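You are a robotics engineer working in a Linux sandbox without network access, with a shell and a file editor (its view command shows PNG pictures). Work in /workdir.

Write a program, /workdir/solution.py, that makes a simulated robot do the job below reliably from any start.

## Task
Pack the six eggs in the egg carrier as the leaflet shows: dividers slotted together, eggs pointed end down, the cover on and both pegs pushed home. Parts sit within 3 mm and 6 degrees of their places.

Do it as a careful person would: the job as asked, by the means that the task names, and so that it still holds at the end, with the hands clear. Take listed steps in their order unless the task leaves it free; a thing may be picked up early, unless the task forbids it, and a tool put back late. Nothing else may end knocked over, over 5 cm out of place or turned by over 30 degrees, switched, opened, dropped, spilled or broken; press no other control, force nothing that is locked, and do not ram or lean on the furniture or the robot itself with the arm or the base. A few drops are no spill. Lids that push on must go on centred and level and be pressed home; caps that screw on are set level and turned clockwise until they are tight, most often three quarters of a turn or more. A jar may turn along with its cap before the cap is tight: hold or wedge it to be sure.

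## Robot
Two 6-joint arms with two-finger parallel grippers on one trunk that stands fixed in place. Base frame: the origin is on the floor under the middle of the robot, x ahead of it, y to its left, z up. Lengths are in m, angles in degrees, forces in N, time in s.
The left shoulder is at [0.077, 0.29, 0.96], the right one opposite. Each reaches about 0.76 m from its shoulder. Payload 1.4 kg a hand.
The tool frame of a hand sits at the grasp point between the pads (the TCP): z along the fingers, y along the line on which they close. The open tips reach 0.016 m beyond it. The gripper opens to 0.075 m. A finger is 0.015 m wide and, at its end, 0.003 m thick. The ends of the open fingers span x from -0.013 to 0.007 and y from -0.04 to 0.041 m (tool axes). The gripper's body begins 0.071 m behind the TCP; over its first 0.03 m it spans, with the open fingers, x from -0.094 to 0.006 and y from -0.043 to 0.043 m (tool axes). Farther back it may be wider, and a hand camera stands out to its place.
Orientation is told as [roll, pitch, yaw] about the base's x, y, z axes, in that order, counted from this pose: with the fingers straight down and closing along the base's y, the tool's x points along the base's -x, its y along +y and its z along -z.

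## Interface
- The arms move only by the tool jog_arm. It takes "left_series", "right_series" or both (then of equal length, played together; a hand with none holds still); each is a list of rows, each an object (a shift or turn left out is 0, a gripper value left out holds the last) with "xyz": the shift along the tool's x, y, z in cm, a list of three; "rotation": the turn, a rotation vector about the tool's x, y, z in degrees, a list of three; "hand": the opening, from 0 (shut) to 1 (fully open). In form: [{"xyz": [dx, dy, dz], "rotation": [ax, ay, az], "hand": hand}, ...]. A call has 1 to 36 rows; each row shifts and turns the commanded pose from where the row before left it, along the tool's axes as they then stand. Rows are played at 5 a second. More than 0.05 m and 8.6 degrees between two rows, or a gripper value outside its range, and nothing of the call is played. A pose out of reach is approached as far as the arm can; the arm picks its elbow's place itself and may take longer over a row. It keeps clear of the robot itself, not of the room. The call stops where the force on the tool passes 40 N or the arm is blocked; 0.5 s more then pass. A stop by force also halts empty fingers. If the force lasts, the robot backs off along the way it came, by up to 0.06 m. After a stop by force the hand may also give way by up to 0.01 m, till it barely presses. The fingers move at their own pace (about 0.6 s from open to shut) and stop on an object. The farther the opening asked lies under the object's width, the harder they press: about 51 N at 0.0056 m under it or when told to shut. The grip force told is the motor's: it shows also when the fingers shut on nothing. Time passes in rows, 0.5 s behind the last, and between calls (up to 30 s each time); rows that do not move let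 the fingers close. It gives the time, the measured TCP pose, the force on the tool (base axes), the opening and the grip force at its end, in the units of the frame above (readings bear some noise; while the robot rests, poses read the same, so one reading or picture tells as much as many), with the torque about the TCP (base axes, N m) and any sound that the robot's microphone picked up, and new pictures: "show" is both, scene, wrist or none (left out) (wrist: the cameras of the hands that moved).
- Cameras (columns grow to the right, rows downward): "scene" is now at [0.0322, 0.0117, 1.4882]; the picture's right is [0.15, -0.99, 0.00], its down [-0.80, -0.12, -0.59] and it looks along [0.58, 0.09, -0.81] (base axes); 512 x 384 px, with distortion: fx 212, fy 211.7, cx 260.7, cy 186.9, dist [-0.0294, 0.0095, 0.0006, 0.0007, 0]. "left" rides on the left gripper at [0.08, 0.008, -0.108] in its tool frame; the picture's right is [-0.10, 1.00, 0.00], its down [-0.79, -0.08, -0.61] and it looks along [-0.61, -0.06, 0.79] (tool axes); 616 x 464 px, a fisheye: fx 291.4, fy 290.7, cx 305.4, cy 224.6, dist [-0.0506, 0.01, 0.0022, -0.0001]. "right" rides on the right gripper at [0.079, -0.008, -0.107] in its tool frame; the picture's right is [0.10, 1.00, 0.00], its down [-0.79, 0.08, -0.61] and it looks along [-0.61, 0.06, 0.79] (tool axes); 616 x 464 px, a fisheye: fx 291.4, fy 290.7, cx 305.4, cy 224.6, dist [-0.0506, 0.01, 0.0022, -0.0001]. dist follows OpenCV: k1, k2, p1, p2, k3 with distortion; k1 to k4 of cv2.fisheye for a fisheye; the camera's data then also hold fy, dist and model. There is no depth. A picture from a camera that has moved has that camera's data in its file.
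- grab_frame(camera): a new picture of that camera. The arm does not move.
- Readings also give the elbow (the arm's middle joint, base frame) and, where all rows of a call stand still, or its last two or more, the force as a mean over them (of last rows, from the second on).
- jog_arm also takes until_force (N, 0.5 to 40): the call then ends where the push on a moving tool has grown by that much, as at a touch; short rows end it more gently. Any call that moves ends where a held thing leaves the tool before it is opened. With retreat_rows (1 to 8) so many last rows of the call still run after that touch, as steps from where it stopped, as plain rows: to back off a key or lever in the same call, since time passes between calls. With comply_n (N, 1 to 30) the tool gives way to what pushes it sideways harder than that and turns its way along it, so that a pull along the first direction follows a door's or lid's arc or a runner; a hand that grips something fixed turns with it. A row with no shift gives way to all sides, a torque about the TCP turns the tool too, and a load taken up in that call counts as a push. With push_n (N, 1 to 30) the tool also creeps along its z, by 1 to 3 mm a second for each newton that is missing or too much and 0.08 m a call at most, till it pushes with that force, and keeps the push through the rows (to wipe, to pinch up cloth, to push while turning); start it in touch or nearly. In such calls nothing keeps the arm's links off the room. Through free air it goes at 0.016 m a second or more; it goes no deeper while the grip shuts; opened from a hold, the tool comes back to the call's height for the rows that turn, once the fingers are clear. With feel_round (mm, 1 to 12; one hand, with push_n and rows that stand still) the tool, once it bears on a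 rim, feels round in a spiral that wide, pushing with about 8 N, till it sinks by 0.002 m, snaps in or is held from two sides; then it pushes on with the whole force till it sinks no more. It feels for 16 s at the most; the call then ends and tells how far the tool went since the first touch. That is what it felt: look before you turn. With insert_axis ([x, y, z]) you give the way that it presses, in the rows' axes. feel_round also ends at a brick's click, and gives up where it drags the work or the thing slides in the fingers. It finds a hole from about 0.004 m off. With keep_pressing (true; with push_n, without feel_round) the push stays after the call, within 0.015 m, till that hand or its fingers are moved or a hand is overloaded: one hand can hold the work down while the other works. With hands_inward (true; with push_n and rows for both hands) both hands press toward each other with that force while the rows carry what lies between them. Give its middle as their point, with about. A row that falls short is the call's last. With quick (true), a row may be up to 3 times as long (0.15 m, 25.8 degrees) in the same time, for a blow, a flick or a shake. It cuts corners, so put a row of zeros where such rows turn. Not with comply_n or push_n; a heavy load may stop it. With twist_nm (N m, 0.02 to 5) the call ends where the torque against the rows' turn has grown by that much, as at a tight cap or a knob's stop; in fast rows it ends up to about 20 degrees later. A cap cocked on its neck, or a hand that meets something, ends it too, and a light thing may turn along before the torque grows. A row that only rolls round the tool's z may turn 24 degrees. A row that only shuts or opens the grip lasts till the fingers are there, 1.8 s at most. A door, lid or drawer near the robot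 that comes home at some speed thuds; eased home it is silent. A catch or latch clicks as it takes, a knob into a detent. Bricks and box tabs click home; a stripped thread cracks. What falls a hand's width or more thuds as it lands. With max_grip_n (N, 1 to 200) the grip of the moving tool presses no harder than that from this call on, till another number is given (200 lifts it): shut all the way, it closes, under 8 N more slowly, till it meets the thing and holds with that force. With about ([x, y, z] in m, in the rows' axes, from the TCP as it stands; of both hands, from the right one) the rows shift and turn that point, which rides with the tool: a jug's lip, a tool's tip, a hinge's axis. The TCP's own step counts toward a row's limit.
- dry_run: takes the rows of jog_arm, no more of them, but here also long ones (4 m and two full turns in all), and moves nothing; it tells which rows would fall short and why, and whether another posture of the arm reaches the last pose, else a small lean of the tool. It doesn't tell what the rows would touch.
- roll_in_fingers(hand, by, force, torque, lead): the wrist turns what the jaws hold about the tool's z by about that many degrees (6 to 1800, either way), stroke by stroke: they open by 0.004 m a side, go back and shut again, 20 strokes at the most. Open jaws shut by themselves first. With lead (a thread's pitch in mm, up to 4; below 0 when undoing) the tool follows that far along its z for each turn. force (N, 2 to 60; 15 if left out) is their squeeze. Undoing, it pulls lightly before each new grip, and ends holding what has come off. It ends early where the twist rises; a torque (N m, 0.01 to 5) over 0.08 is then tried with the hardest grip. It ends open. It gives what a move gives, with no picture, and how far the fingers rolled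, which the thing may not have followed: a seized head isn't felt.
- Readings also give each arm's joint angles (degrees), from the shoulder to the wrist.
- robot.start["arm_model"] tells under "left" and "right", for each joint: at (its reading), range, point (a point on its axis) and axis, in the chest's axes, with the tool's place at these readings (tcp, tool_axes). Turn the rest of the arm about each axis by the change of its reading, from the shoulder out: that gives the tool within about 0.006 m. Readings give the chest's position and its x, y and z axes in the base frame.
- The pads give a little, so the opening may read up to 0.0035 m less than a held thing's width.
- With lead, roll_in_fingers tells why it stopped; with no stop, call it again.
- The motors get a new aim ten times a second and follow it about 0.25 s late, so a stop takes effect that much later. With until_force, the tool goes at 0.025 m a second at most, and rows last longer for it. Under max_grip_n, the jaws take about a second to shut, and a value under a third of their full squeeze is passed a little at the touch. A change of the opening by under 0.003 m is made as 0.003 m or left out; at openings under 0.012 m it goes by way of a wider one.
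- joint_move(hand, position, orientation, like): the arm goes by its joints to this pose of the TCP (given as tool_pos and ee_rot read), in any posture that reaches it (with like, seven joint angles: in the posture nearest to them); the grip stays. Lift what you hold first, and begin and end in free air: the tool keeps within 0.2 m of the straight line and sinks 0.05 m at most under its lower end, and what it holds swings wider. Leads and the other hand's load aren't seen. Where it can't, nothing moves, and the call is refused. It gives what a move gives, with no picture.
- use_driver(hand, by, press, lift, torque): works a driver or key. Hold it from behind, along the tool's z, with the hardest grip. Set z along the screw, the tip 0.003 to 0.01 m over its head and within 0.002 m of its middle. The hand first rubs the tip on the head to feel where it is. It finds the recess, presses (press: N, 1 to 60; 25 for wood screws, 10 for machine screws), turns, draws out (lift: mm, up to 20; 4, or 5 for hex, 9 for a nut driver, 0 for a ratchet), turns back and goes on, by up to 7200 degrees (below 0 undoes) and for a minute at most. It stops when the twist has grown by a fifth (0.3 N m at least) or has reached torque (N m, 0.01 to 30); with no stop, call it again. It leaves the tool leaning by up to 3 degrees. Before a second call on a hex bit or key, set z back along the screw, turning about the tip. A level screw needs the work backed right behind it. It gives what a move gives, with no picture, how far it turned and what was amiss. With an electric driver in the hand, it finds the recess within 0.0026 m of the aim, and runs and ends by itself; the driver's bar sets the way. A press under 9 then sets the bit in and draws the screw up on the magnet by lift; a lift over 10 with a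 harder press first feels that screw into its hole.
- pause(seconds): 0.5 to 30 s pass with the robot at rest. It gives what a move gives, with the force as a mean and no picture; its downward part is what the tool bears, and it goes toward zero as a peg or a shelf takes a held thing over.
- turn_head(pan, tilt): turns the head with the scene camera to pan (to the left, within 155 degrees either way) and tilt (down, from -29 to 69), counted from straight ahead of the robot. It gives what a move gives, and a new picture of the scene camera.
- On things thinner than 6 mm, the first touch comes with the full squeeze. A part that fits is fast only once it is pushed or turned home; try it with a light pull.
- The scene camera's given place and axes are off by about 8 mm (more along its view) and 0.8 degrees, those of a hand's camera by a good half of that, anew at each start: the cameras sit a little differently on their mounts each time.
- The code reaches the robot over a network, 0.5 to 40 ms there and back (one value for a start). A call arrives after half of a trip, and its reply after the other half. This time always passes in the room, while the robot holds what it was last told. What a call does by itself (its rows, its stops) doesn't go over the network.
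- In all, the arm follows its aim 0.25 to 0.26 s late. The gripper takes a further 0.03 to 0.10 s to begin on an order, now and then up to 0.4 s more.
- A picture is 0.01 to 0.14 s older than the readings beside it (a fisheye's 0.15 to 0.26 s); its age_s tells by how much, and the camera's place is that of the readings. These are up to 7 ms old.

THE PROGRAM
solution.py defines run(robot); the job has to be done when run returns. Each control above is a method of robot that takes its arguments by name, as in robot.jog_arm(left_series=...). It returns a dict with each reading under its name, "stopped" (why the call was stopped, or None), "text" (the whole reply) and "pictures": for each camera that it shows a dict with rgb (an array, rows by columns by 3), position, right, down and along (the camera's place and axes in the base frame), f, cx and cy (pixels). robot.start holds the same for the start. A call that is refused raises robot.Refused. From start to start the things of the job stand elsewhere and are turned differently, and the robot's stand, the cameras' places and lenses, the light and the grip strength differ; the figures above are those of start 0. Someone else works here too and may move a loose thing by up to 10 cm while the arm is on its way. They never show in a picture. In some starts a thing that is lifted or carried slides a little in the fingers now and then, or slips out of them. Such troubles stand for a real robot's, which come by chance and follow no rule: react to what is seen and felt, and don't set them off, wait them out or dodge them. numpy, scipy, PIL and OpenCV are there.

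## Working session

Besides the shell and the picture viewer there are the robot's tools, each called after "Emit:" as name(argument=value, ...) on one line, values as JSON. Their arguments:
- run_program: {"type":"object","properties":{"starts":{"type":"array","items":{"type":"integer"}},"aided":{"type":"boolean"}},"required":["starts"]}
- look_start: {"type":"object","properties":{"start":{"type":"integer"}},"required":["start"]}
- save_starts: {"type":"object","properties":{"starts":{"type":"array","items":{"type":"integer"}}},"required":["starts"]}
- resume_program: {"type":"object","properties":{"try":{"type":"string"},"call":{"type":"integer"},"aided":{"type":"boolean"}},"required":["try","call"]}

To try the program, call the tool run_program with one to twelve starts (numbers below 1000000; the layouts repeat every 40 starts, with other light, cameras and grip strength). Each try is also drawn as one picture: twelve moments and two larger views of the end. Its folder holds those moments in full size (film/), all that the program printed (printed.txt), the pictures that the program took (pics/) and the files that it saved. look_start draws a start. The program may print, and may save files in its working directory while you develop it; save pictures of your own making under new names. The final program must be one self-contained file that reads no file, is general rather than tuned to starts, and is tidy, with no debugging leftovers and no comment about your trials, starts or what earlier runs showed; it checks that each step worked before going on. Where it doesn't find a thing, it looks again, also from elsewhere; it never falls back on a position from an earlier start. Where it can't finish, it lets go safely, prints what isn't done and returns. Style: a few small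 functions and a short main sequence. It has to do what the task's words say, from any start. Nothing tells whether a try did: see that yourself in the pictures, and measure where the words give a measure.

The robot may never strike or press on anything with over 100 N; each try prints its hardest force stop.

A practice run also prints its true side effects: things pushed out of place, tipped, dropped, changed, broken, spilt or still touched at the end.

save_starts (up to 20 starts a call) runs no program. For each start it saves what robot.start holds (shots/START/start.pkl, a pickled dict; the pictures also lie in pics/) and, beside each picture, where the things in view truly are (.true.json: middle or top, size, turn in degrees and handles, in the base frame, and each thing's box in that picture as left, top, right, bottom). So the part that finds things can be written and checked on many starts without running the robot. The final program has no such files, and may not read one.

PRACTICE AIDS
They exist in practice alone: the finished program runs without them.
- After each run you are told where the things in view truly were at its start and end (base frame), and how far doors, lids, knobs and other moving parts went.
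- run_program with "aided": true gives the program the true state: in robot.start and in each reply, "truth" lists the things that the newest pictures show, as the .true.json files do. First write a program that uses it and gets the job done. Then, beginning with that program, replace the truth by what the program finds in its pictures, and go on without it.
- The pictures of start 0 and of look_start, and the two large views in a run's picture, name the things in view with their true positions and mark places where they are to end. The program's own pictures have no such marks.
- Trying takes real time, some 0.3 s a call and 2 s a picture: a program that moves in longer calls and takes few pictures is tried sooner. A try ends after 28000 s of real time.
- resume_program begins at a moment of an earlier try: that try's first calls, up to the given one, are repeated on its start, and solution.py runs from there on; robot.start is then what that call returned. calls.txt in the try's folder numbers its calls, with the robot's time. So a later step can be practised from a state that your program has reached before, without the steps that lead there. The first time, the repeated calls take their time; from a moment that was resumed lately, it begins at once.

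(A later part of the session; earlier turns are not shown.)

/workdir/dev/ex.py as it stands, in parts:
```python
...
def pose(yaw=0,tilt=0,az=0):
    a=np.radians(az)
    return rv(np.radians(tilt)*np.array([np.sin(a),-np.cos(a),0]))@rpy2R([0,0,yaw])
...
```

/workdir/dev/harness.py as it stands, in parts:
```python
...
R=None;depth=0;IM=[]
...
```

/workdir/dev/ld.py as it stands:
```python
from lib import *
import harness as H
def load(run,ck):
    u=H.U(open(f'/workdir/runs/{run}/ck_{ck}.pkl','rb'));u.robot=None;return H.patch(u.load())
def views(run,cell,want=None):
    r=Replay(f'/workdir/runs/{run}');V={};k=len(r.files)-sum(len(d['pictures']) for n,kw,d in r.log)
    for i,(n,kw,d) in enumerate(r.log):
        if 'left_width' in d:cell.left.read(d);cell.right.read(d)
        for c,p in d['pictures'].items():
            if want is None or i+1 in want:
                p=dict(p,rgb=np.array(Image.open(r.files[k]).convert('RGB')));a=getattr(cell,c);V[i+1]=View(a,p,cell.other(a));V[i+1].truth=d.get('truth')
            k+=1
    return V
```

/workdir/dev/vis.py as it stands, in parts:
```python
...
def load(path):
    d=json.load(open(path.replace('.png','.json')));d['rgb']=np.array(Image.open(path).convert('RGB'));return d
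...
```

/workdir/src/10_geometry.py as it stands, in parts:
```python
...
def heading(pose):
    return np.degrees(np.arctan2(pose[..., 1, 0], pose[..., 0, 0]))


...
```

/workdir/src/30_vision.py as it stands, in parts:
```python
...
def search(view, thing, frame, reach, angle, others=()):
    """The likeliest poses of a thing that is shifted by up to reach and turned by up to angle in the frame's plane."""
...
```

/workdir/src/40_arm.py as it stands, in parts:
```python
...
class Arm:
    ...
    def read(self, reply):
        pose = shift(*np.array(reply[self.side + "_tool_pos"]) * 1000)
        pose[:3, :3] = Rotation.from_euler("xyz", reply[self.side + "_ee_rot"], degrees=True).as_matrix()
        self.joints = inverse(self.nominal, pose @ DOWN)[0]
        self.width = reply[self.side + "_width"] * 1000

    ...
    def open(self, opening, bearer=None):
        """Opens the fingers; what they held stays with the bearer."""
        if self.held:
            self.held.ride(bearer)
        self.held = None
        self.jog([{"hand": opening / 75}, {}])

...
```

```bash
cd /workdir; python3 - <<'EOF'
import pickle,numpy as np
st,log=pickle.load(open('/workdir/runs/045_start27/rec.pkl','rb'))
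for i in [*range(1348,1355),*range(1492,1499)]:
    n,k,r=log[i-1];print(i,np.round(np.array(r['left_tool_pos'])*1000,1),r['left_ee_rot'],r['left_joint angles'],r['left_force'],np.round(k['left_series'][0]['xyz'],2),np.round(k['left_series'][0]['rotation'],1),[ (x,r[x]) for x in r if 'sound' in x or 'heard' in x])
EOF
for r in 044_start{16,6,17,21} 045_start{20,22,23,24,25,26,28,30}; do echo $r $(python3 - <<EOF
import re
L=open('/workdir/runs/$r/log.txt').read().split('##### the cover')[1].split('##### peg 1')[0]
print(len(re.findall('=> cover',L)),[l.split('slide l')[1].replace('  ',' ') for l in L.split('\n') if 'slide l' in l][-2][:120])
EOF
); done
```

```text
1348 [331.5  -2.5 848.3] [1.5, -0.6, -90.0] [52.2, 40.8, 0.0, 79.3, 58.5, 90.8, -37.8] [2.1, -1.8, -1.7] [ 0.01 -0.09  0.35] [-0.   0.1  0. ] []
1349 [331.3  -2.4 847. ] [1.6, -0.5, -90.1] [52.3, 40.8, 0.0, 79.6, 58.2, 90.9, -37.8] [0.5, 0.2, -1.3] [ 0.05 -0.04  0.36] [-0.  0. -0.] []
1350 [331.6  -2.6 846.9] [1.6, -0.7, -90.0] [52.2, 40.8, 0.0, 79.6, 58.1, 90.9, -37.8] [1.4, -1.3, 0.5] [ 0.03 -0.01  0.15] [ 0.1 -0.  -0.1] []
1351 [331.7  -2.5 847. ] [1.7, -0.8, -90.0] [52.2, 40.6, 0.0, 79.9, 57.8, 90.9, -37.8] [3.0, -3.8, -0.2] [ 0.04 -0.03  0.14] [ 0.1  0.1 -0. ] []
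1352 [332.8  -2.1 846.3] [1.6, -0.9, -89.8] [52.0, 40.7, 0.0, 79.9, 57.7, 90.7, -37.8] [-3.2, 3.8, -0.3] [ 0.04 -0.04  0.15] [ 0.1  0.2 -0. ] []
1353 [331.7  -3.7 846.5] [1.8, -1.0, -89.8] [52.3, 40.6, 0.0, 79.9, 57.5, 90.8, -37.5] [4.8, -3.9, 2.3] [ 0.01 -0.11  0.1 ] [0.1 0.2 0.1] []
1354 [331.6  -3.3 846.5] [1.8, -0.9, -89.8] [52.3, 40.6, 0.0, 80.0, 57.6, 90.8, -37.5] [3.5, -3.3, 1.6] [ 0.11 -0.04  0.11] [0.2 0.3 0.1] []
1492 [330.5  -1.4 846.5] [1.4, -1.2, -89.7] [52.0, 40.2, 0.0, 80.7, 57.3, 90.4, -37.6] [2.3, -1.5, 1.1] [ 0.06 -0.11  0.46] [0.  0.3 0.1] []
1493 [330.9  -1.2 846.5] [1.7, -1.0, -89.6] [52.1, 40.2, 0.0, 80.7, 57.3, 90.8, -37.5] [2.9, -4.8, 1.7] [ 0.07 -0.06  0.13] [-0.   0.3  0.1] []
1494 [330.1  -1.7 846.1] [1.8, -1.1, -89.7] [52.3, 40.1, 0.0, 80.9, 57.1, 90.7, -37.5] [2.4, -2.3, 3.2] [ 0.06 -0.09  0.13] [0.2 0.  0.1] []
1495 [329.7  -1.7 845.9] [1.7, -1.1, -89.8] [52.3, 40.1, 0.0, 80.9, 57.1, 90.7, -37.5] [2.8, -2.6, 3.6] [ 0.09 -0.04  0.11] [0.2 0.  0.1] []
1496 [332.6  -2.1 846.2] [2.2, -1.2, -89.9] [52.1, 40.1, 0.0, 80.9, 56.7, 91.0, -37.8] [0.7, -0.2, 1.1] [ 0.09 -0.01  0.09] [ 0.2  0.  -0. ] []
1497 [331.2  -2.2 846. ] [2.3, -1.4, -89.9] [52.3, 39.8, 0.0, 81.5, 56.2, 90.9, -37.6] [3.6, -5.4, 3.6] [ 0.12 -0.2   0.11] [ 0.1  0.  -0.1] []
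1498 [330.7  -2.4 846. ] [2.4, -1.7, -89.9] [52.3, 39.5, 0.0, 81.9, 55.8, 90.9, -37.6] [5.7, -7.4, 4.6] [ 0.12 -0.11  0.1 ] [ 0.   0.  -0.1] []
044_start16 12 12 calls way [-1.1 -0.5 -23.5] err [0.6 -0.2 0.2 -0.0 -0.2 -0.2] lead [-5.7 -0.1 1.0]
044_start6 17 12 calls way [-2.5 0.3 -23.7] err [1.3 -0.0 0.9 0.1 -0.9 0.1] lead [-8.0 0.2 -7.3]
044_start17 17 9 calls way [-2.0 -0.5 -21.8] err [0.5 -0.3 -0.0 0.1 -0.1 0.0] lead [-1.2 0.6 2.2]
044_start21 7 12 calls way [-0.9 -0.5 -23.1] err [0.2 0.1 0.8 -0.1 -0.2 0.1] lead [-4.8 -0.3 -5.4]
045_start20 12 8 calls way [-1.0 -0.2 -20.5] err [0.3 0.3 0.5 -0.1 -0.0 -0.0] lead [-0.6 -0.2 0.5]
045_start22 17 12 calls way [-1.2 -0.1 -22.4] err [0.5 -0.1 0.0 0.0 -0.3 -0.0] lead [-5.1 1.7 -0.7]
045_start23 17 7 calls way [0.0 -0.4 -22.0] err [0.2 0.1 0.6 0.0 -0.1 0.0] lead [0.9 -0.3 -0.2]
045_start24 12 8 calls way [-0.8 -0.5 -21.5] err [0.2 -0.0 -0.7 0.1 -0.1 0.1] lead [-1.8 0.7 1.0]
045_start25 7 12 calls way [-1.3 0.5 -22.6] err [0.9 -0.2 0.7 -0.1 0.0 0.0] lead [-4.7 -1.2 -4.9]
045_start26 7 12 calls way [-1.0 1.0 -22.7] err [-0.5 -0.6 0.4 -0.2 -0.2 -0.1] lead [-5.0 0.8 -3.9]
045_start28 17 11 calls way [-1.5 -0.5 -23.4] err [0.3 0.1 0.6 -0.1 -0.1 0.0] lead [-1.3 -1.5 -1.2]
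045_start30 14 7 calls way [-0.7 -0.5 -22.9] err [0.3 0.1 0.0 0.2 -0.2 0.1] lead [1.0 -0.5 1.8]
```

```bash
cd /workdir; ls runs/045_start27/dbg | awk -F_ '$1>1170 && $1<1520' | tr '\n' ' '; cat dev/dbg.py; python3 - <<'EOF'
import sys,re;sys.path.insert(0,'/workdir/dev')
from ld import *
for r in sorted(glob.glob('/workdir/runs/0[34][3-6]_*')):
    try:L=open(r+'/log.txt').read().split('##### the cover')[1].split('##### peg 1')[0]
    except:continue
    if not os.path.exists(r+'/ck_12.pkl'):continue
    c=load(os.path.basename(r),'12');R=c.carrier.pose[:3,:3];st,log=pickle.load(open(r+'/rec.pkl','rb'))
    P=[(int(l.split()[0]),np.array([float(x) for x in re.search(r'\[(.*?)\]',l).group(1).split()])) for l in L.split('\n') if '=> cover' in l]
    out=[]
    for (i,a),(j,b) in zip(P,P[1:]):
        if 75<a[2]<80 and b[2]<a[2]:
            T=log[i-1][2]['truth'];g=lambda nm:np.array([t['centre'] for t in T if t['name']==nm][0])*1000
            out.append('%s(%.1f %.1f|%.0f %.0f)'%('ok' if b[2]<70 else 'X',*(R@a)[:2],*(g('carrier cover')-g('egg carrier'))[:2]))
    print(r[14:],*out)
EOF
```

```text
1176_l_cover.jpg 1176_r_carrier.jpg 1187_l_cover.jpg 1199_l_cover.jpg 1205_l_cover.jpg 1217_l_cover.jpg 1230_l_cover.jpg 1230_r_carrier.jpg 1240_l_cover.jpg 1256_l_cover.jpg 1267_l_cover.jpg 1279_l_cover.jpg 1292_l_cover.jpg 1292_r_carrier.jpg 1303_l_cover.jpg 1319_l_cover.jpg 1330_l_cover.jpg 1343_l_cover.jpg 1358_l_cover.jpg 1377_l_cover.jpg 1377_r_carrier.jpg 1384_l_cover.jpg 1400_l_cover.jpg 1411_l_cover.jpg 1423_l_cover.jpg 1436_l_cover.jpg 1436_r_carrier.jpg 1448_l_cover.jpg 1464_l_cover.jpg 1474_l_cover.jpg 1486_l_cover.jpg 1501_l_cover.jpg 1513_l_cover.jpg 1513_r_carrier.jpg 1517_r_peg.jpg import sys,glob,os
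from PIL import Image
import numpy as np
run,cols=sys.argv[1],int(sys.argv[2]);fs=[]
for a in sys.argv[3:]:
    if '-' in a and a[0].isdigit():
        lo,hi=a.split('-');hi,_,pat=hi.partition(':');fs+=[f for f in sorted(glob.glob(f'/workdir/runs/{run}/dbg/*{pat}*.jpg')) if int(lo)<=int(os.path.basename(f)[:4])<=int(hi)]
    else:fs+=sorted(glob.glob(f'/workdir/runs/{run}/dbg/*{a}*.jpg'))
ims=[Image.open(f) for f in fs];w,h=ims[0].size
W=Image.new('RGB',(w*cols,h*((len(ims)+cols-1)//cols)))
for i,m in enumerate(ims):W.paste(m,((i%cols)*w,(i//cols)*h))
if W.size[0]>1900:W=W.resize((1900,int(W.size[1]*1900/W.size[0])),Image.LANCZOS)
W.save('/workdir/pics/m.png');print(len(ims))
033_start10 X(1.5 -0.9|-2 -3) ok(0.6 0.0|-2 -2)
033_start11 ok(0.2 0.4|-4 -2)
033_start12 ok(0.4 0.5|-3 -2)Traceback (most recent call last):
  File "<stdin>", line 7, in <module>
FileNotFoundError: [Errno 2] No such file or directory: '/workdir/runs/033_start15/rec.pkl'
```

```bash
cd /workdir; cat > dev/cv.py <<'EOF'
import sys,re;sys.path.insert(0,'/workdir/dev')
from ld import *
for r in sorted(glob.glob('/workdir/runs/'+sys.argv[1])):
    try:L=open(r+'/log.txt').read().split('##### the cover')[1].split('##### peg 1')[0]
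    except:continue
    if not os.path.exists(r+'/ck_12.pkl') or not os.path.exists(r+'/rec.pkl'):continue
    c=load(os.path.basename(r),'12');R=c.carrier.pose[:3,:3];st,log=pickle.load(open(r+'/rec.pkl','rb'))
    P=[(int(l.split()[0]),np.array([float(x) for x in re.search(r'\[(.*?)\]',l).group(1).split()])) for l in L.split('\n') if '=> cover' in l]
    out=[]
    for (i,a),(j,b) in zip(P,P[1:]):
        if 74<a[2]<80 and b[2]<a[2]+.5:
            T=log[i-1][2]['truth'];g=lambda nm:np.array([t['centre'] for t in T if t['name']==nm][0])*1000
            out.append('%s(%.1f %.1f|%.0f %.0f)'%('ok' if b[2]<70 else 'X',*(R@a)[:2],*(g('carrier cover')-g('egg carrier'))[:2]))
    print(r[14:],'h%.0f'%heading(c.carrier.pose),*out)
EOF
python3 dev/cv.py '0[34][3-6]_*'; python3 dev/dbg.py 045_start27 2 1176_ 1230_r 1513_r
```

```text
033_start10 h-90 X(1.5 -0.9|-2 -3) ok(0.6 0.0|-2 -2)
033_start11 h90 ok(0.2 0.4|-4 -2)
033_start12 h90 ok(0.4 0.5|-3 -2)
033_start6 h89 X(1.9 0.3|-4 -1) X(1.8 -1.4|-4 -2) ok(2.3 2.9|-3 2)
033_start7 h91 X(0.1 0.9|-3 -2) X(1.3 -1.3|-2 -4) ok(1.6 1.7|-2 -1)
033_start8 h-90 X(1.2 0.2|-2 -2) X(0.8 -0.9|-2 -3) ok(1.1 1.5|-1 0)
033_start9 h89 ok(1.9 1.5|-1 -1)
035_start10 h-89 ok(0.4 -0.3|-2 -2)
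035_start5 h-90 ok(-0.4 0.0|-3 -1)
036_start13 h90 ok(0.3 0.7|-2 -1)
036_start14 h90 X(-0.2 0.0|-3 -3) X(-0.3 -1.8|-3 -4) ok(0.5 1.9|-3 -1)
036_start15 h-89 X(0.5 0.1|-2 -2) ok(0.9 2.0|-2 0)
036_start18 h89 X(-0.0 0.2|-3 -2) ok(0.3 0.6|-3 -2)
036_start19 h90 ok(0.6 1.1|-1 -1)
044_start16 h90 X(0.9 0.9|-1 -2) ok(0.4 2.2|-1 -1)
044_start17 h89 X(0.0 0.0|-2 -2) X(0.5 -0.3|-1 -2) ok(0.1 2.1|-2 0)
044_start21 h89 ok(0.2 0.0|-2 -2)
044_start6 h89 X(0.2 -0.1|-5 -1) X(-0.2 -0.8|-5 -2) ok(1.1 1.3|-4 0)
045_start20 h89 X(1.5 0.5|-1 -2) ok(0.6 2.2|-2 -1)
045_start22 h90 X(0.1 1.0|-2 -1) X(-0.7 -0.9|-2 -3) ok(0.9 0.2|-1 -2)
045_start23 h-89 X(0.6 0.8|-2 -2) X(0.5 -0.7|-2 -3) ok(1.0 0.8|-1 -1)
045_start24 h91 X(0.2 -0.3|-3 -3) ok(0.0 1.5|-2 -1)
045_start25 h-89 ok(1.0 1.0|-1 -1)
045_start26 h-90 ok(-0.2 0.8|-3 -2)
045_start27 h-90 X(0.0 0.3|-2 -2) X(0.9 -2.0|-1 -4) ok(0.1 0.9|-2 -1) X(0.4 -0.5|-1 -3) ok(0.0 3.2|-2 1)
045_start28 h-90 X(-0.3 -0.2|-2 -3) X(-0.3 -1.5|-2 -4) ok(-0.2 1.8|-2 -1)
045_start30 h89 X(-0.1 -0.0|-2 -2) ok(1.2 2.1|-1 0)
4
```

View /workdir/pics/m.png

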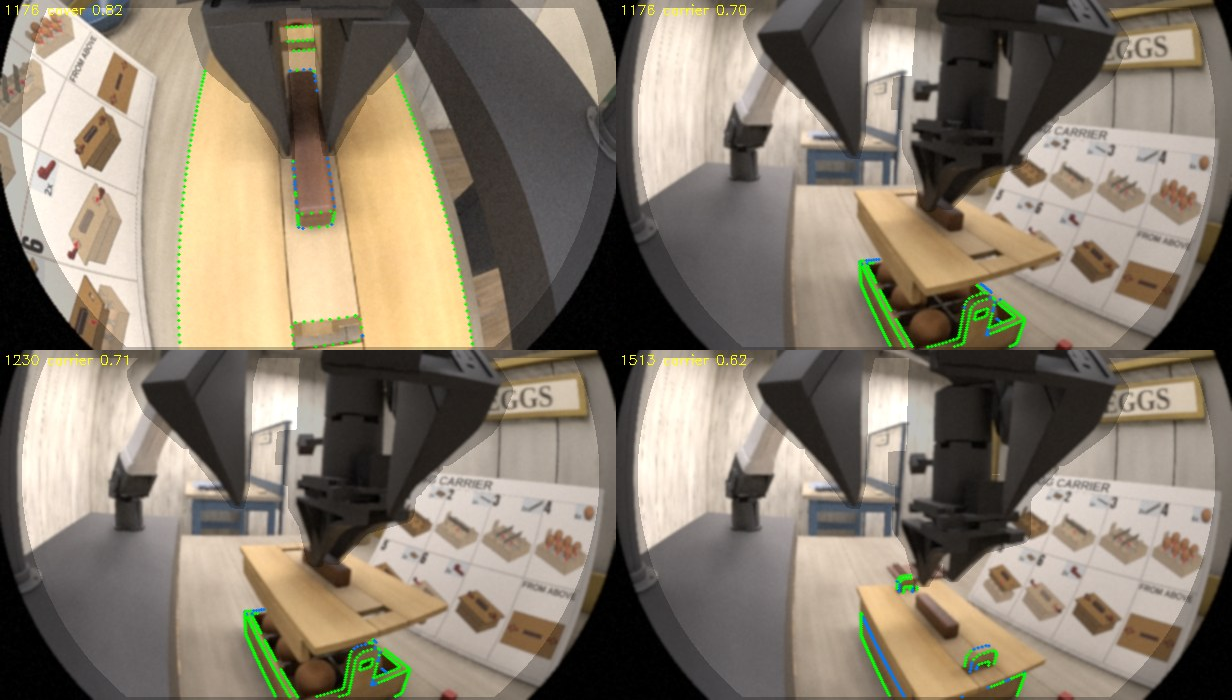

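```bash
cd /workdir; ls; wc -l src/*.py; ls dev | head -100; ls runs 2>/dev/null | tail -20
```

```text
dev
pics
runs
shots
solution.py
src
start0
tab.py
  140 src/10_geometry.py
  223 src/20_shapes.py
  314 src/30_vision.py
  118 src/40_arm.py
  159 src/50_cell.py
  183 src/60_survey.py
  262 src/70_handling.py
  316 src/80_steps.py
   77 src/90_main.py
 1792 total
__pycache__
a1.py
a2.py
a3.py
a4.py
a5.py
an1.py
an2.py
an3.py
an4.py
an5.py
an6.py
an7.py
an8.py
an9.py
b1.py
ba.py
ba2.py
ba3.py
ba4.py
ba5.py
ba6.py
c1.py
c2.py
car22.pkl
col.py
col_hyst.py
col_survey.py
cols.pkl
cv.py
dbg.py
deck.py
dv.py
e1.py
eg.py
ev.py
ex.py
fin.py
g1.py
g2.py
g3.py
g4.py
h1.py
harness.py
j1.py
job.py
job_div.py
job_fall.py
job_full.py
job_grip.py
job_main.py
job_reach.py
k1.py
k2.py
kin.py
ld.py
lg.sh
lib.py
meas1.py
meas2.py
meas3.py
meas4.py
meas5.py
meas6.py
mk.sh
mont.py
o27.pkl
p1.py
p2.py
pg.py
pg2.py
plot.py
queue.json
rd.py
rec.py
rect.py
rel.py
s1.py
s2.py
s3.py
src_033
src_042
sub.py
sysid.py
sysid2.py
t1.py
t2.py
t3.py
t4.py
t5.py
t6.py
t7.py
t8.py
t9.py
tr.py
truth.py
vis.py
w1.py
039_start18
040_start18
041_start18
042_start16
043_start18
044_start16
044_start17
044_start20
044_start21
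044_start6
045_start20
045_start22
045_start23
045_start24
045_start25
045_start26
045_start27
045_start28
045_start29
045_start30
```

```bash
cd /workdir; cat src/10_geometry.py src/20_shapes.py
```

```text
"""Packs six eggs in the egg carrier: dividers, eggs, cover, pegs.

Lengths are in mm and angles in degrees. A pose is a 4 x 4 matrix in the base frame.
"""
from itertools import product

import cv2
import numpy as np
from scipy.optimize import least_squares
from scipy.sparse.csgraph import dijkstra
from scipy.spatial.transform import Rotation

TABLE, TABLE_EDGE = 740.0, 180.0        # the height of the table top, and the least x of its front edge


class Failed(Exception):
    """A step that could not be done."""


class Lost(Failed):
    """A thing is not where it was believed to be."""

    def __init__(self, thing):
        super().__init__(f"the {thing.name} is not where it was")
        self.thing = thing.original


# ---------------------------------------------------------------- poses

def shift(x=0.0, y=0.0, z=0.0):
    """Pose(s) shifted by x, y, z."""
    offset = np.stack(np.broadcast_arrays(x, y, z), -1)
    pose = np.tile(np.eye(4), offset.shape[:-1] + (1, 1))
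    pose[..., :3, 3] = offset
    return pose


def turn(axis, angle):
    """Pose(s) turned about the axis "x", "y" or "z"."""
    i, j = {"x": (1, 2), "y": (2, 0), "z": (0, 1)}[axis]
    angle = np.radians(angle)
    pose = np.tile(np.eye(4), angle.shape + (1, 1))
    pose[..., i, i] = pose[..., j, j] = np.cos(angle)
    pose[..., j, i], pose[..., i, j] = np.sin(angle), -np.sin(angle)
    return pose


def to_pose(step):
    """Pose of a shift and a rotation vector."""
    pose = shift(*step[:3])
    pose[:3, :3] = Rotation.from_rotvec(step[3:], degrees=True).as_matrix()
    return pose


def to_step(pose):
    """Shift and rotation vector of a pose."""
    return np.r_[pose[:3, 3], Rotation.from_matrix(pose[:3, :3]).as_rotvec(degrees=True)]


def nudged(pose, step):
    """The pose shifted and turned in place by a step that is given in base axes."""
    result = to_pose(np.r_[0, 0, 0, step[3:]]) @ pose
    result[:3, 3] = pose[:3, 3] + step[:3]
    return result


def between(a, b):
    """The step(s) that nudge pose(s) a into pose(s) b."""
    turned = Rotation.from_matrix((b @ inv(a))[..., :3, :3]).as_rotvec(degrees=True)
    return np.concatenate([b[..., :3, 3] - a[..., :3, 3], turned], -1)


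def apply(pose, points):
    """Points carried by pose(s)."""
    return points @ np.swapaxes(pose[..., :3, :3], -1, -2) + pose[..., None, :3, 3]


def heading(pose):
    return np.degrees(np.arctan2(pose[..., 1, 0], pose[..., 0, 0]))


def tilt(pose):
    return np.degrees(np.arccos(np.clip(pose[..., 2, 2], -1, 1)))


def flat(x, y, yaw=0.0, height=0.0):
    """Pose(s) lying level on the table."""
    return shift(x, y, TABLE + height) @ turn("z", yaw)


inv, norm = np.linalg.inv, np.linalg.norm
DOWN = turn("y", 180.0)


def options(*ranges):
    """Every combination of the ranges' values, as one array for each range."""
    return np.array(list(product(*ranges)), float).T


def aimed(yaw, pitch, roll=0.0):
    """Tool orientation(s): fingers down, the camera behind them seen along the yaw, then pitched forward."""
    return turn("z", yaw) @ turn("y", -np.asarray(pitch)) @ turn("x", roll) @ DOWN


# ---------------------------------------------------------------- kinematics

UPPER_ARM, FOREARM, WRIST, TOOL = 264.0, (245.0, 60.0), 74.0, shift(44.0, 0.0, 166.5)


def links(root, q):
    """Poses of the elbow, the wrist and the tool for joints q = (pan, shoulder, elbow, pitch, roll, spin)."""
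    pan, shoulder, elbow, pitch, roll, spin = np.moveaxis(q, -1, 0)
    a = shift(*root) @ turn("z", pan) @ shift(20.0) @ turn("y", shoulder) @ shift(z=UPPER_ARM)
    b = a @ turn("y", elbow - 90) @ shift(FOREARM[0], 0.0, FOREARM[1])
    c = b @ turn("y", pitch - 90) @ shift(z=-WRIST) @ turn("x", roll) @ turn("z", spin) @ DOWN @ TOOL
    return a, b, c


def forward(root, q):
    return links(root, q)[2]


def inverse(root, tool):
    """Joints for tool pose(s), and the reach that is left (below 0: too far, the arm stops short)."""
    wrist = tool @ inv(DOWN @ TOOL)
    x, y, z = np.moveaxis(wrist[..., :3, 3] - root, -1, 0)
    pan = np.degrees(np.arctan2(y, x))
    local = turn("z", -pan) @ wrist
    lean = np.arctan2(local[..., 0, 2], local[..., 2, 2])
    roll = np.arcsin(np.clip(-local[..., 1, 2], -1, 1))
    spin = np.arctan2(local[..., 1, 0], local[..., 1, 1])
    out, up = np.hypot(x, y) - 20 + WRIST * np.sin(lean), z + WRIST * np.cos(lean)
    fore, crank = np.hypot(*FOREARM), np.arctan2(*FOREARM[::-1])
    spare = UPPER_ARM + fore - np.hypot(out, up)
    span = np.minimum(np.hypot(out, up), UPPER_ARM + fore - 2.5)
    bend = np.arccos(np.clip((span ** 2 - UPPER_ARM ** 2 - fore ** 2) / (2 * UPPER_ARM * fore), -1, 1))
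    shoulder = np.arccos(np.clip(up / span, -1, 1)) - np.arctan2(fore * np.sin(bend), UPPER_ARM + fore * np.cos(bend))
    elbow = bend + crank
    angles = np.degrees([shoulder, elbow, lean + np.pi - shoulder - elbow, roll, spin])
    return np.stack([pan, *angles], -1), spare


# ---------------------------------------------------------------- shapes

# Mean and spread of (log red/green, log green/blue, log green), relative to the table top.
COLOURS = {
    "wood": ((0.125, 0.22, -0.3), (0.06, 0.095, 0.9)),
    "egg": ((0.29, 0.27, -0.4), (0.07, 0.10, 0.7)),
    "red": ((0.75, 0.0, -1.0), (0.25, 0.20, 1.0)),
    "brown": ((0.27, 0.04, -1.0), (0.12, 0.11, 0.6)),
    "dark": ((0.05, -0.04, -1.1), (0.30, 0.14, 0.55)),
}


def along(line, spacing):
    """Evenly spaced points on a polyline, and its direction at each."""
    points, directions = [], []
    for a, b in zip(np.array(line[:-1], float), np.array(line[1:], float)):
        count = max(1, round(norm(b - a) / spacing))
        points.append(a + (np.arange(count)[:, None] + 0.5) / count * (b - a))
        directions.append(np.tile((b - a) / norm(b - a), (count, 1)))
    return np.concatenate(points), np.concatenate(directions)


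def mirrored(items, signs=((1, 1), (1, -1), (-1, 1), (-1, -1))):
    """Polylines or boxes (pairs of corners) together with their mirror images in x and y."""
    return [np.array(item, float) * (sx, sy, 1) for item in items for sx, sy in signs]


def circle(x, y, z, radius):
    return [(x + radius * np.cos(a), y + radius * np.sin(a), z) for a in np.linspace(0, 2 * np.pi, 21)]


def block(x, y, bottom, top):
    """The edges of one quarter of a centred box."""
    return [[(0, y, z), (x, y, z), (x, 0, z)] for z in (bottom, top)] + [[(x, y, bottom), (x, y, top)]]


class Shape:
    """A part's edges, and boxes that fill it. The origin is the middle of its underside."""

    rounding = 0.0

    def __init__(self, colour, lines, boxes, spacing=4.0, symmetry=180):
        self.colour, self.lines, self.symmetry = colour, lines, symmetry
        self.points, self.directions = map(np.concatenate, zip(*(along(line, spacing) for line in lines)))
        self.boxes = np.unique(np.sort(np.array(boxes, float), axis=1), axis=0)
        self.middle = (self.points.min(0) + self.points.max(0)) / 2
        self.radius = norm(self.points[:, :2], axis=1).max()

    def edges(self, eye):
        return self.points, self.directions


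class EggShape:
    """An egg standing on its pointed end; its only edge is its outline."""

    colour, symmetry, rounding, radius, middle = "egg", 0, 21.5, 21.5, np.array([0.0, 0.0, 29.0])
    boxes = np.array([[(0.0, 0.0, 23.0), (0.0, 0.0, 34.5)]])

    def __init__(self):
        polar, around = np.arccos(np.linspace(-0.999, 0.999, 3000)), np.arange(3000) * np.pi * (3 - 5 ** 0.5)
        self.points = self.surface(polar, around)
        normals = np.cross(self.surface(polar, around + 1e-4) - self.points,
                           self.surface(polar + 1e-4, around) - self.points)
        self.normals = normals / norm(normals, axis=1, keepdims=True)

    @staticmethod
    def surface(polar, around):
        radius = 21.45 * np.sin(polar) ** 0.87 * (1 - 0.08 * np.cos(polar))
        return np.stack([radius * np.cos(around), radius * np.sin(around), 28 * (1 - np.cos(polar))], -1)

    def edges(self, eye):
        rays = (self.points - eye) / norm(self.points - eye, axis=1, keepdims=True)
        grazing = np.abs((rays * self.normals).sum(1)) < 0.03
        return self.points[grazing], np.cross(self.normals[grazing], rays[grazing])


class PegShape(Shape):
    """A peg with its tip along x. The head's edges are rounded, so where they show depends on the eye."""

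    centre, half, fillet = np.array([-16.0, 0.0, 10.0]), np.array([9.0, 7.0, 10.0]), 2.2

    def __init__(self):
        (x, y, z), inset = self.half - self.fillet, self.half - 0.3 * self.fillet
        shank = [[(-7, 6.1, height), (18, 6.1, height), (25, 3.5, height), (25, 0, height)] for height in (0, 7)]
        lines = [line + self.centre for line in mirrored(block(x, y, -z, z))] + mirrored(shank, ((1, 1), (1, -1)))
        boxes = [(self.centre - inset, self.centre + inset), ((-8, -6, 0), (18, 6, 7)), ((18, -3.5, 0), (25, 3.5, 7))]
        super().__init__("red", lines, boxes, 2.0, 360)

    def edges(self, eye):
        outward = np.sign(self.points - self.centre) * (1 - np.abs(self.directions)) / 2 ** 0.5
        grazing = np.cross(self.directions, self.points - eye)
        grazing /= norm(grazing, axis=1, keepdims=True)
        lean = (grazing * outward).sum(1, keepdims=True)
        bulge = np.where(np.abs(lean) > 0.707, grazing * np.sign(lean), outward)
        return self.points + self.fillet * bulge * (self.points[:, :1] < -7), self.directions


def divider_shape(half):
    ends = [[(half, 1.5, z), (half, 1.5, 23.5 - z)] for z in (1.5, 3)]
    return Shape("dark", mirrored(block(half, 1.5, 0, 23.5) + ends), [((-half, -1.5, 0), (half, 1.5, 23.5))])


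def rack_shape(slots):
    """The rack with dividers standing in the given slots."""
    lines = mirrored(block(44.4, 71.7, 0, 7.4)) + [circle(0, y, 8, 3) for y in (-66, 66)]
    boxes = [((-44.4, -71.7, 0), (44.4, 71.7, 7.4))]
    for y, side in product((-50, 0, 50), (-1, 1)):
        lines += [[(-44.4, y + side * edge, 16.9), (44.4, y + side * edge, 16.9)] for edge in (3.6, 6.6)]
        boxes += [((-44.4, y + side * 3.6, 0), (44.4, y + side * 6.6, 16.9))]
    for shape, place in slots:
        lines += [apply(place, line) for line in shape.lines]
        boxes += list(apply(place, shape.boxes))
    return Shape("dark", lines, boxes, symmetry=360)


EGG_SEAT = 6.0          # the height of an egg's tip in a cup
EGG_PIVOT = 21.8        # the point over its tip that an egg turns about when it leans in a cup
SLOT_PLAY = 11.0        # how far a divider can lean in the rack
TRAY_TO_WALL = 350.0    # the side wall stands that far to the right of the tray
TRAY_CUPS = [(x, y) for x in (-75, 0, 75) for y in (-37.5, 37.5)]
CUPS = [(x, y) for x in (-62, 0, 62) for y in (-31, 31)]
CARRIER = Shape(
    "wood",
    mirrored([[(0, 69.2, 44), (102.4, 69.2, 44), (102.4, 14, 44)], [(0, 69.2, 0), (102.4, 69.2, 0), (102.4, 0, 0)],
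              [(102.4, 69.2, 0), (102.4, 69.2, 44)], [(38, 62.1, 44), (93.1, 62.1, 44), (93.1, 14, 44)],
              [(38, 62, 20), (93, 62, 20), (93, 8, 20)]] + [[(0, 62.1, z), (24, 62.1, z)] for z in (20, 44)]
             + [[(x, 14, 44), (x, 14, 96), (x, 9, 102), (x, 0, 102)] for x in (93, 103)]
             + [[(x, 0, 77.3), (x, 7, 77.3), (x, 7, 88.4), (x, 0, 88.4)] for x in (93, 103)])
    + [circle(x, y, 20, 17.5) for x, y in CUPS],
    mirrored([((-102.4, -69.2, 0), (102.4, 69.2, 20)), ((-102.4, 62, 0), (102.4, 69.2, 44)),
              ((93, -69.2, 0), (102.4, 69.2, 44)), ((93, -14, 44), (103, 14, 77.3)), ((93, 7, 44), (103, 14, 96)),
              ((93, -9, 88.4), (103, 9, 102))]))
COVER = Shape(
    "wood",
    mirrored(block(126, 70, 27, 34) + block(44.3, 8, 34, 55.5)
             + [[(91.5, 0, 34), (91.5, 15.5, 34), (104.5, 15.5, 34), (104.5, 0, 34)],
                [(0, 70, 0), (103, 70, 0), (103, 70, 27)]]),
    mirrored([((-126, -70, 27), (126, 70, 34)), ((-44.3, -8, 34), (44.3, 8, 55.5)), ((-103, 62, 0), (103, 70, 27))]))
TRAY = Shape("brown", mirrored(block(110, 70, 0, 15)), [((-110, -70, 0), (110, 70, 15))])
DECK = Shape("dark", mirrored(block(163, 400, 700, 864)), [((-163, -400, 700), (163, 400, 864))])
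EGG, PEG, LONG, SHORT = EggShape(), PegShape(), divider_shape(92), divider_shape(61)
RACK_SLOTS = [(LONG, shift(0, -50, 8)), (SHORT, shift(0, 0, 8)), (SHORT, shift(0, 50, 8))]
RACK, FULL_RACK = rack_shape([]), rack_shape(RACK_SLOTS)

# Where the parts belong, relative to the carrier.
DIVIDER_SEATS = [shift(z=20.0), shift(31, 0, 20) @ turn("z", 90.0), shift(-31, 0, 20) @ turn("z", 90.0)]
EGG_SEATS = [shift(x, y, EGG_SEAT) for x, y in CUPS]
COVER_SEAT = shift(z=44.0)
PEG_SEATS = [shift(96, 0, 78) @ turn("z", 180.0), shift(-96, 0, 78)]

# With the cover on, the carrier is told by the cover's edges.
COVERED = Shape("wood", [apply(COVER_SEAT, line) for line in COVER.lines],
                [*CARRIER.boxes, *apply(COVER_SEAT, COVER.boxes), ((-93, -62.5, 20), (93, 62.5, 71))])

# A finger's outer front edge and inner rear edge in the tool frame, with y counted from its pad.
FINGER_FRONT = [(6, 3.1, 14.5), (6, 5.4, 2), (6, 7.6, -11), (6, 14.7, -28), (6, 21.4, -44)]
FINGER_REAR = [(-7.1, 0.3, 14.5), (-15.4, 0.2, 5), (-24.6, 0.6, -5), (-33.6, 1.3, -15), (-42.7, 1.9, -25)]


def finger_surface(sections):
    """Points on a stretch of finger whose cross sections are given as (z, x of the rear edge, thickness)."""
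    rings = [[(6, 0, z), (6, thick, z), (rear, thick, z), (rear, 0, z)]
             for z, rear, thick in [sections[0], *along(sections, 7.5)[0]]]
    return np.concatenate([np.r_[ring, along(ring[1:3], 9)[0], along(ring[2:], 9)[0]] for ring in rings])


BLADE = finger_surface([(15.6, -8.5, 3), (14.5, -8.5, 3.1), (2, -18.2, 5.4), (-11, -30, 7.6), (-28, -45.5, 14.7)])
HEEL = finger_surface([(-28, -46, 15.5), (-36, -55, 20), (-43, -70, 23), (-47.5, -93, 28), (-70, -93, 28)])


def finger(points, width, sign):
    return (np.asarray(points, float) + (0, width / 2, 0)) * (1, sign, 1)


def fingers(width):
    return [finger(part, width, sign) for part in (BLADE, HEEL) for sign in (1, -1)]


class Thing:
    """A part. It stands on the table, or moves with its bearer: a hand or another part."""

    def __init__(self, name, shape, pose, bearer=None):
        self.name, self.shape, self.bearer, self.local = name, shape, bearer, pose
        self.original, self.seated, self.origin = self, False, None

    @property
    def pose(self):
        return self.local if self.bearer is None else self.bearer.pose @ self.local

    @pose.setter
    def pose(self, pose):
        self.local = pose if self.bearer is None else inv(self.bearer.pose) @ pose

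    def ride(self, bearer):
        pose, self.bearer = self.pose, bearer
        self.pose = pose

    def copy(self, move=np.eye(4)):
        """A stand-in to try out another pose with."""
        twin = Thing(self.name, self.shape, move @ self.pose)
        twin.original = self.original
        return twin

    @property
    def middle(self):
        return apply(self.pose, self.shape.middle[None])[0]

    def distance(self, points):
        """How far each point is from the part."""
        local = apply(inv(self.pose), points)[..., None, :]
        outside = np.maximum(self.shape.boxes[:, 0] - local, local - self.shape.boxes[:, 1])
        return (norm(np.maximum(outside, 0), axis=-1) + np.minimum(outside.max(-1), 0)).min(-1) - self.shape.rounding

    def hides(self, points, eye):
        """Which points cannot be seen from the eye for this part."""
        local, eye = apply(inv(self.pose), points)[:, None], apply(inv(self.pose), eye[None])
        grow = 0.95 * self.shape.rounding - 0.2
        near = (self.shape.boxes[:, 0] - grow - local) / (eye - local + 1e-9)
        far = (self.shape.boxes[:, 1] + grow - local) / (eye - local + 1e-9)
        enter, leave = np.minimum(near, far).max(2), np.maximum(near, far).min(2)
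        return ((enter < leave) & (leave > 0) & (enter < 1)).any(1)
```

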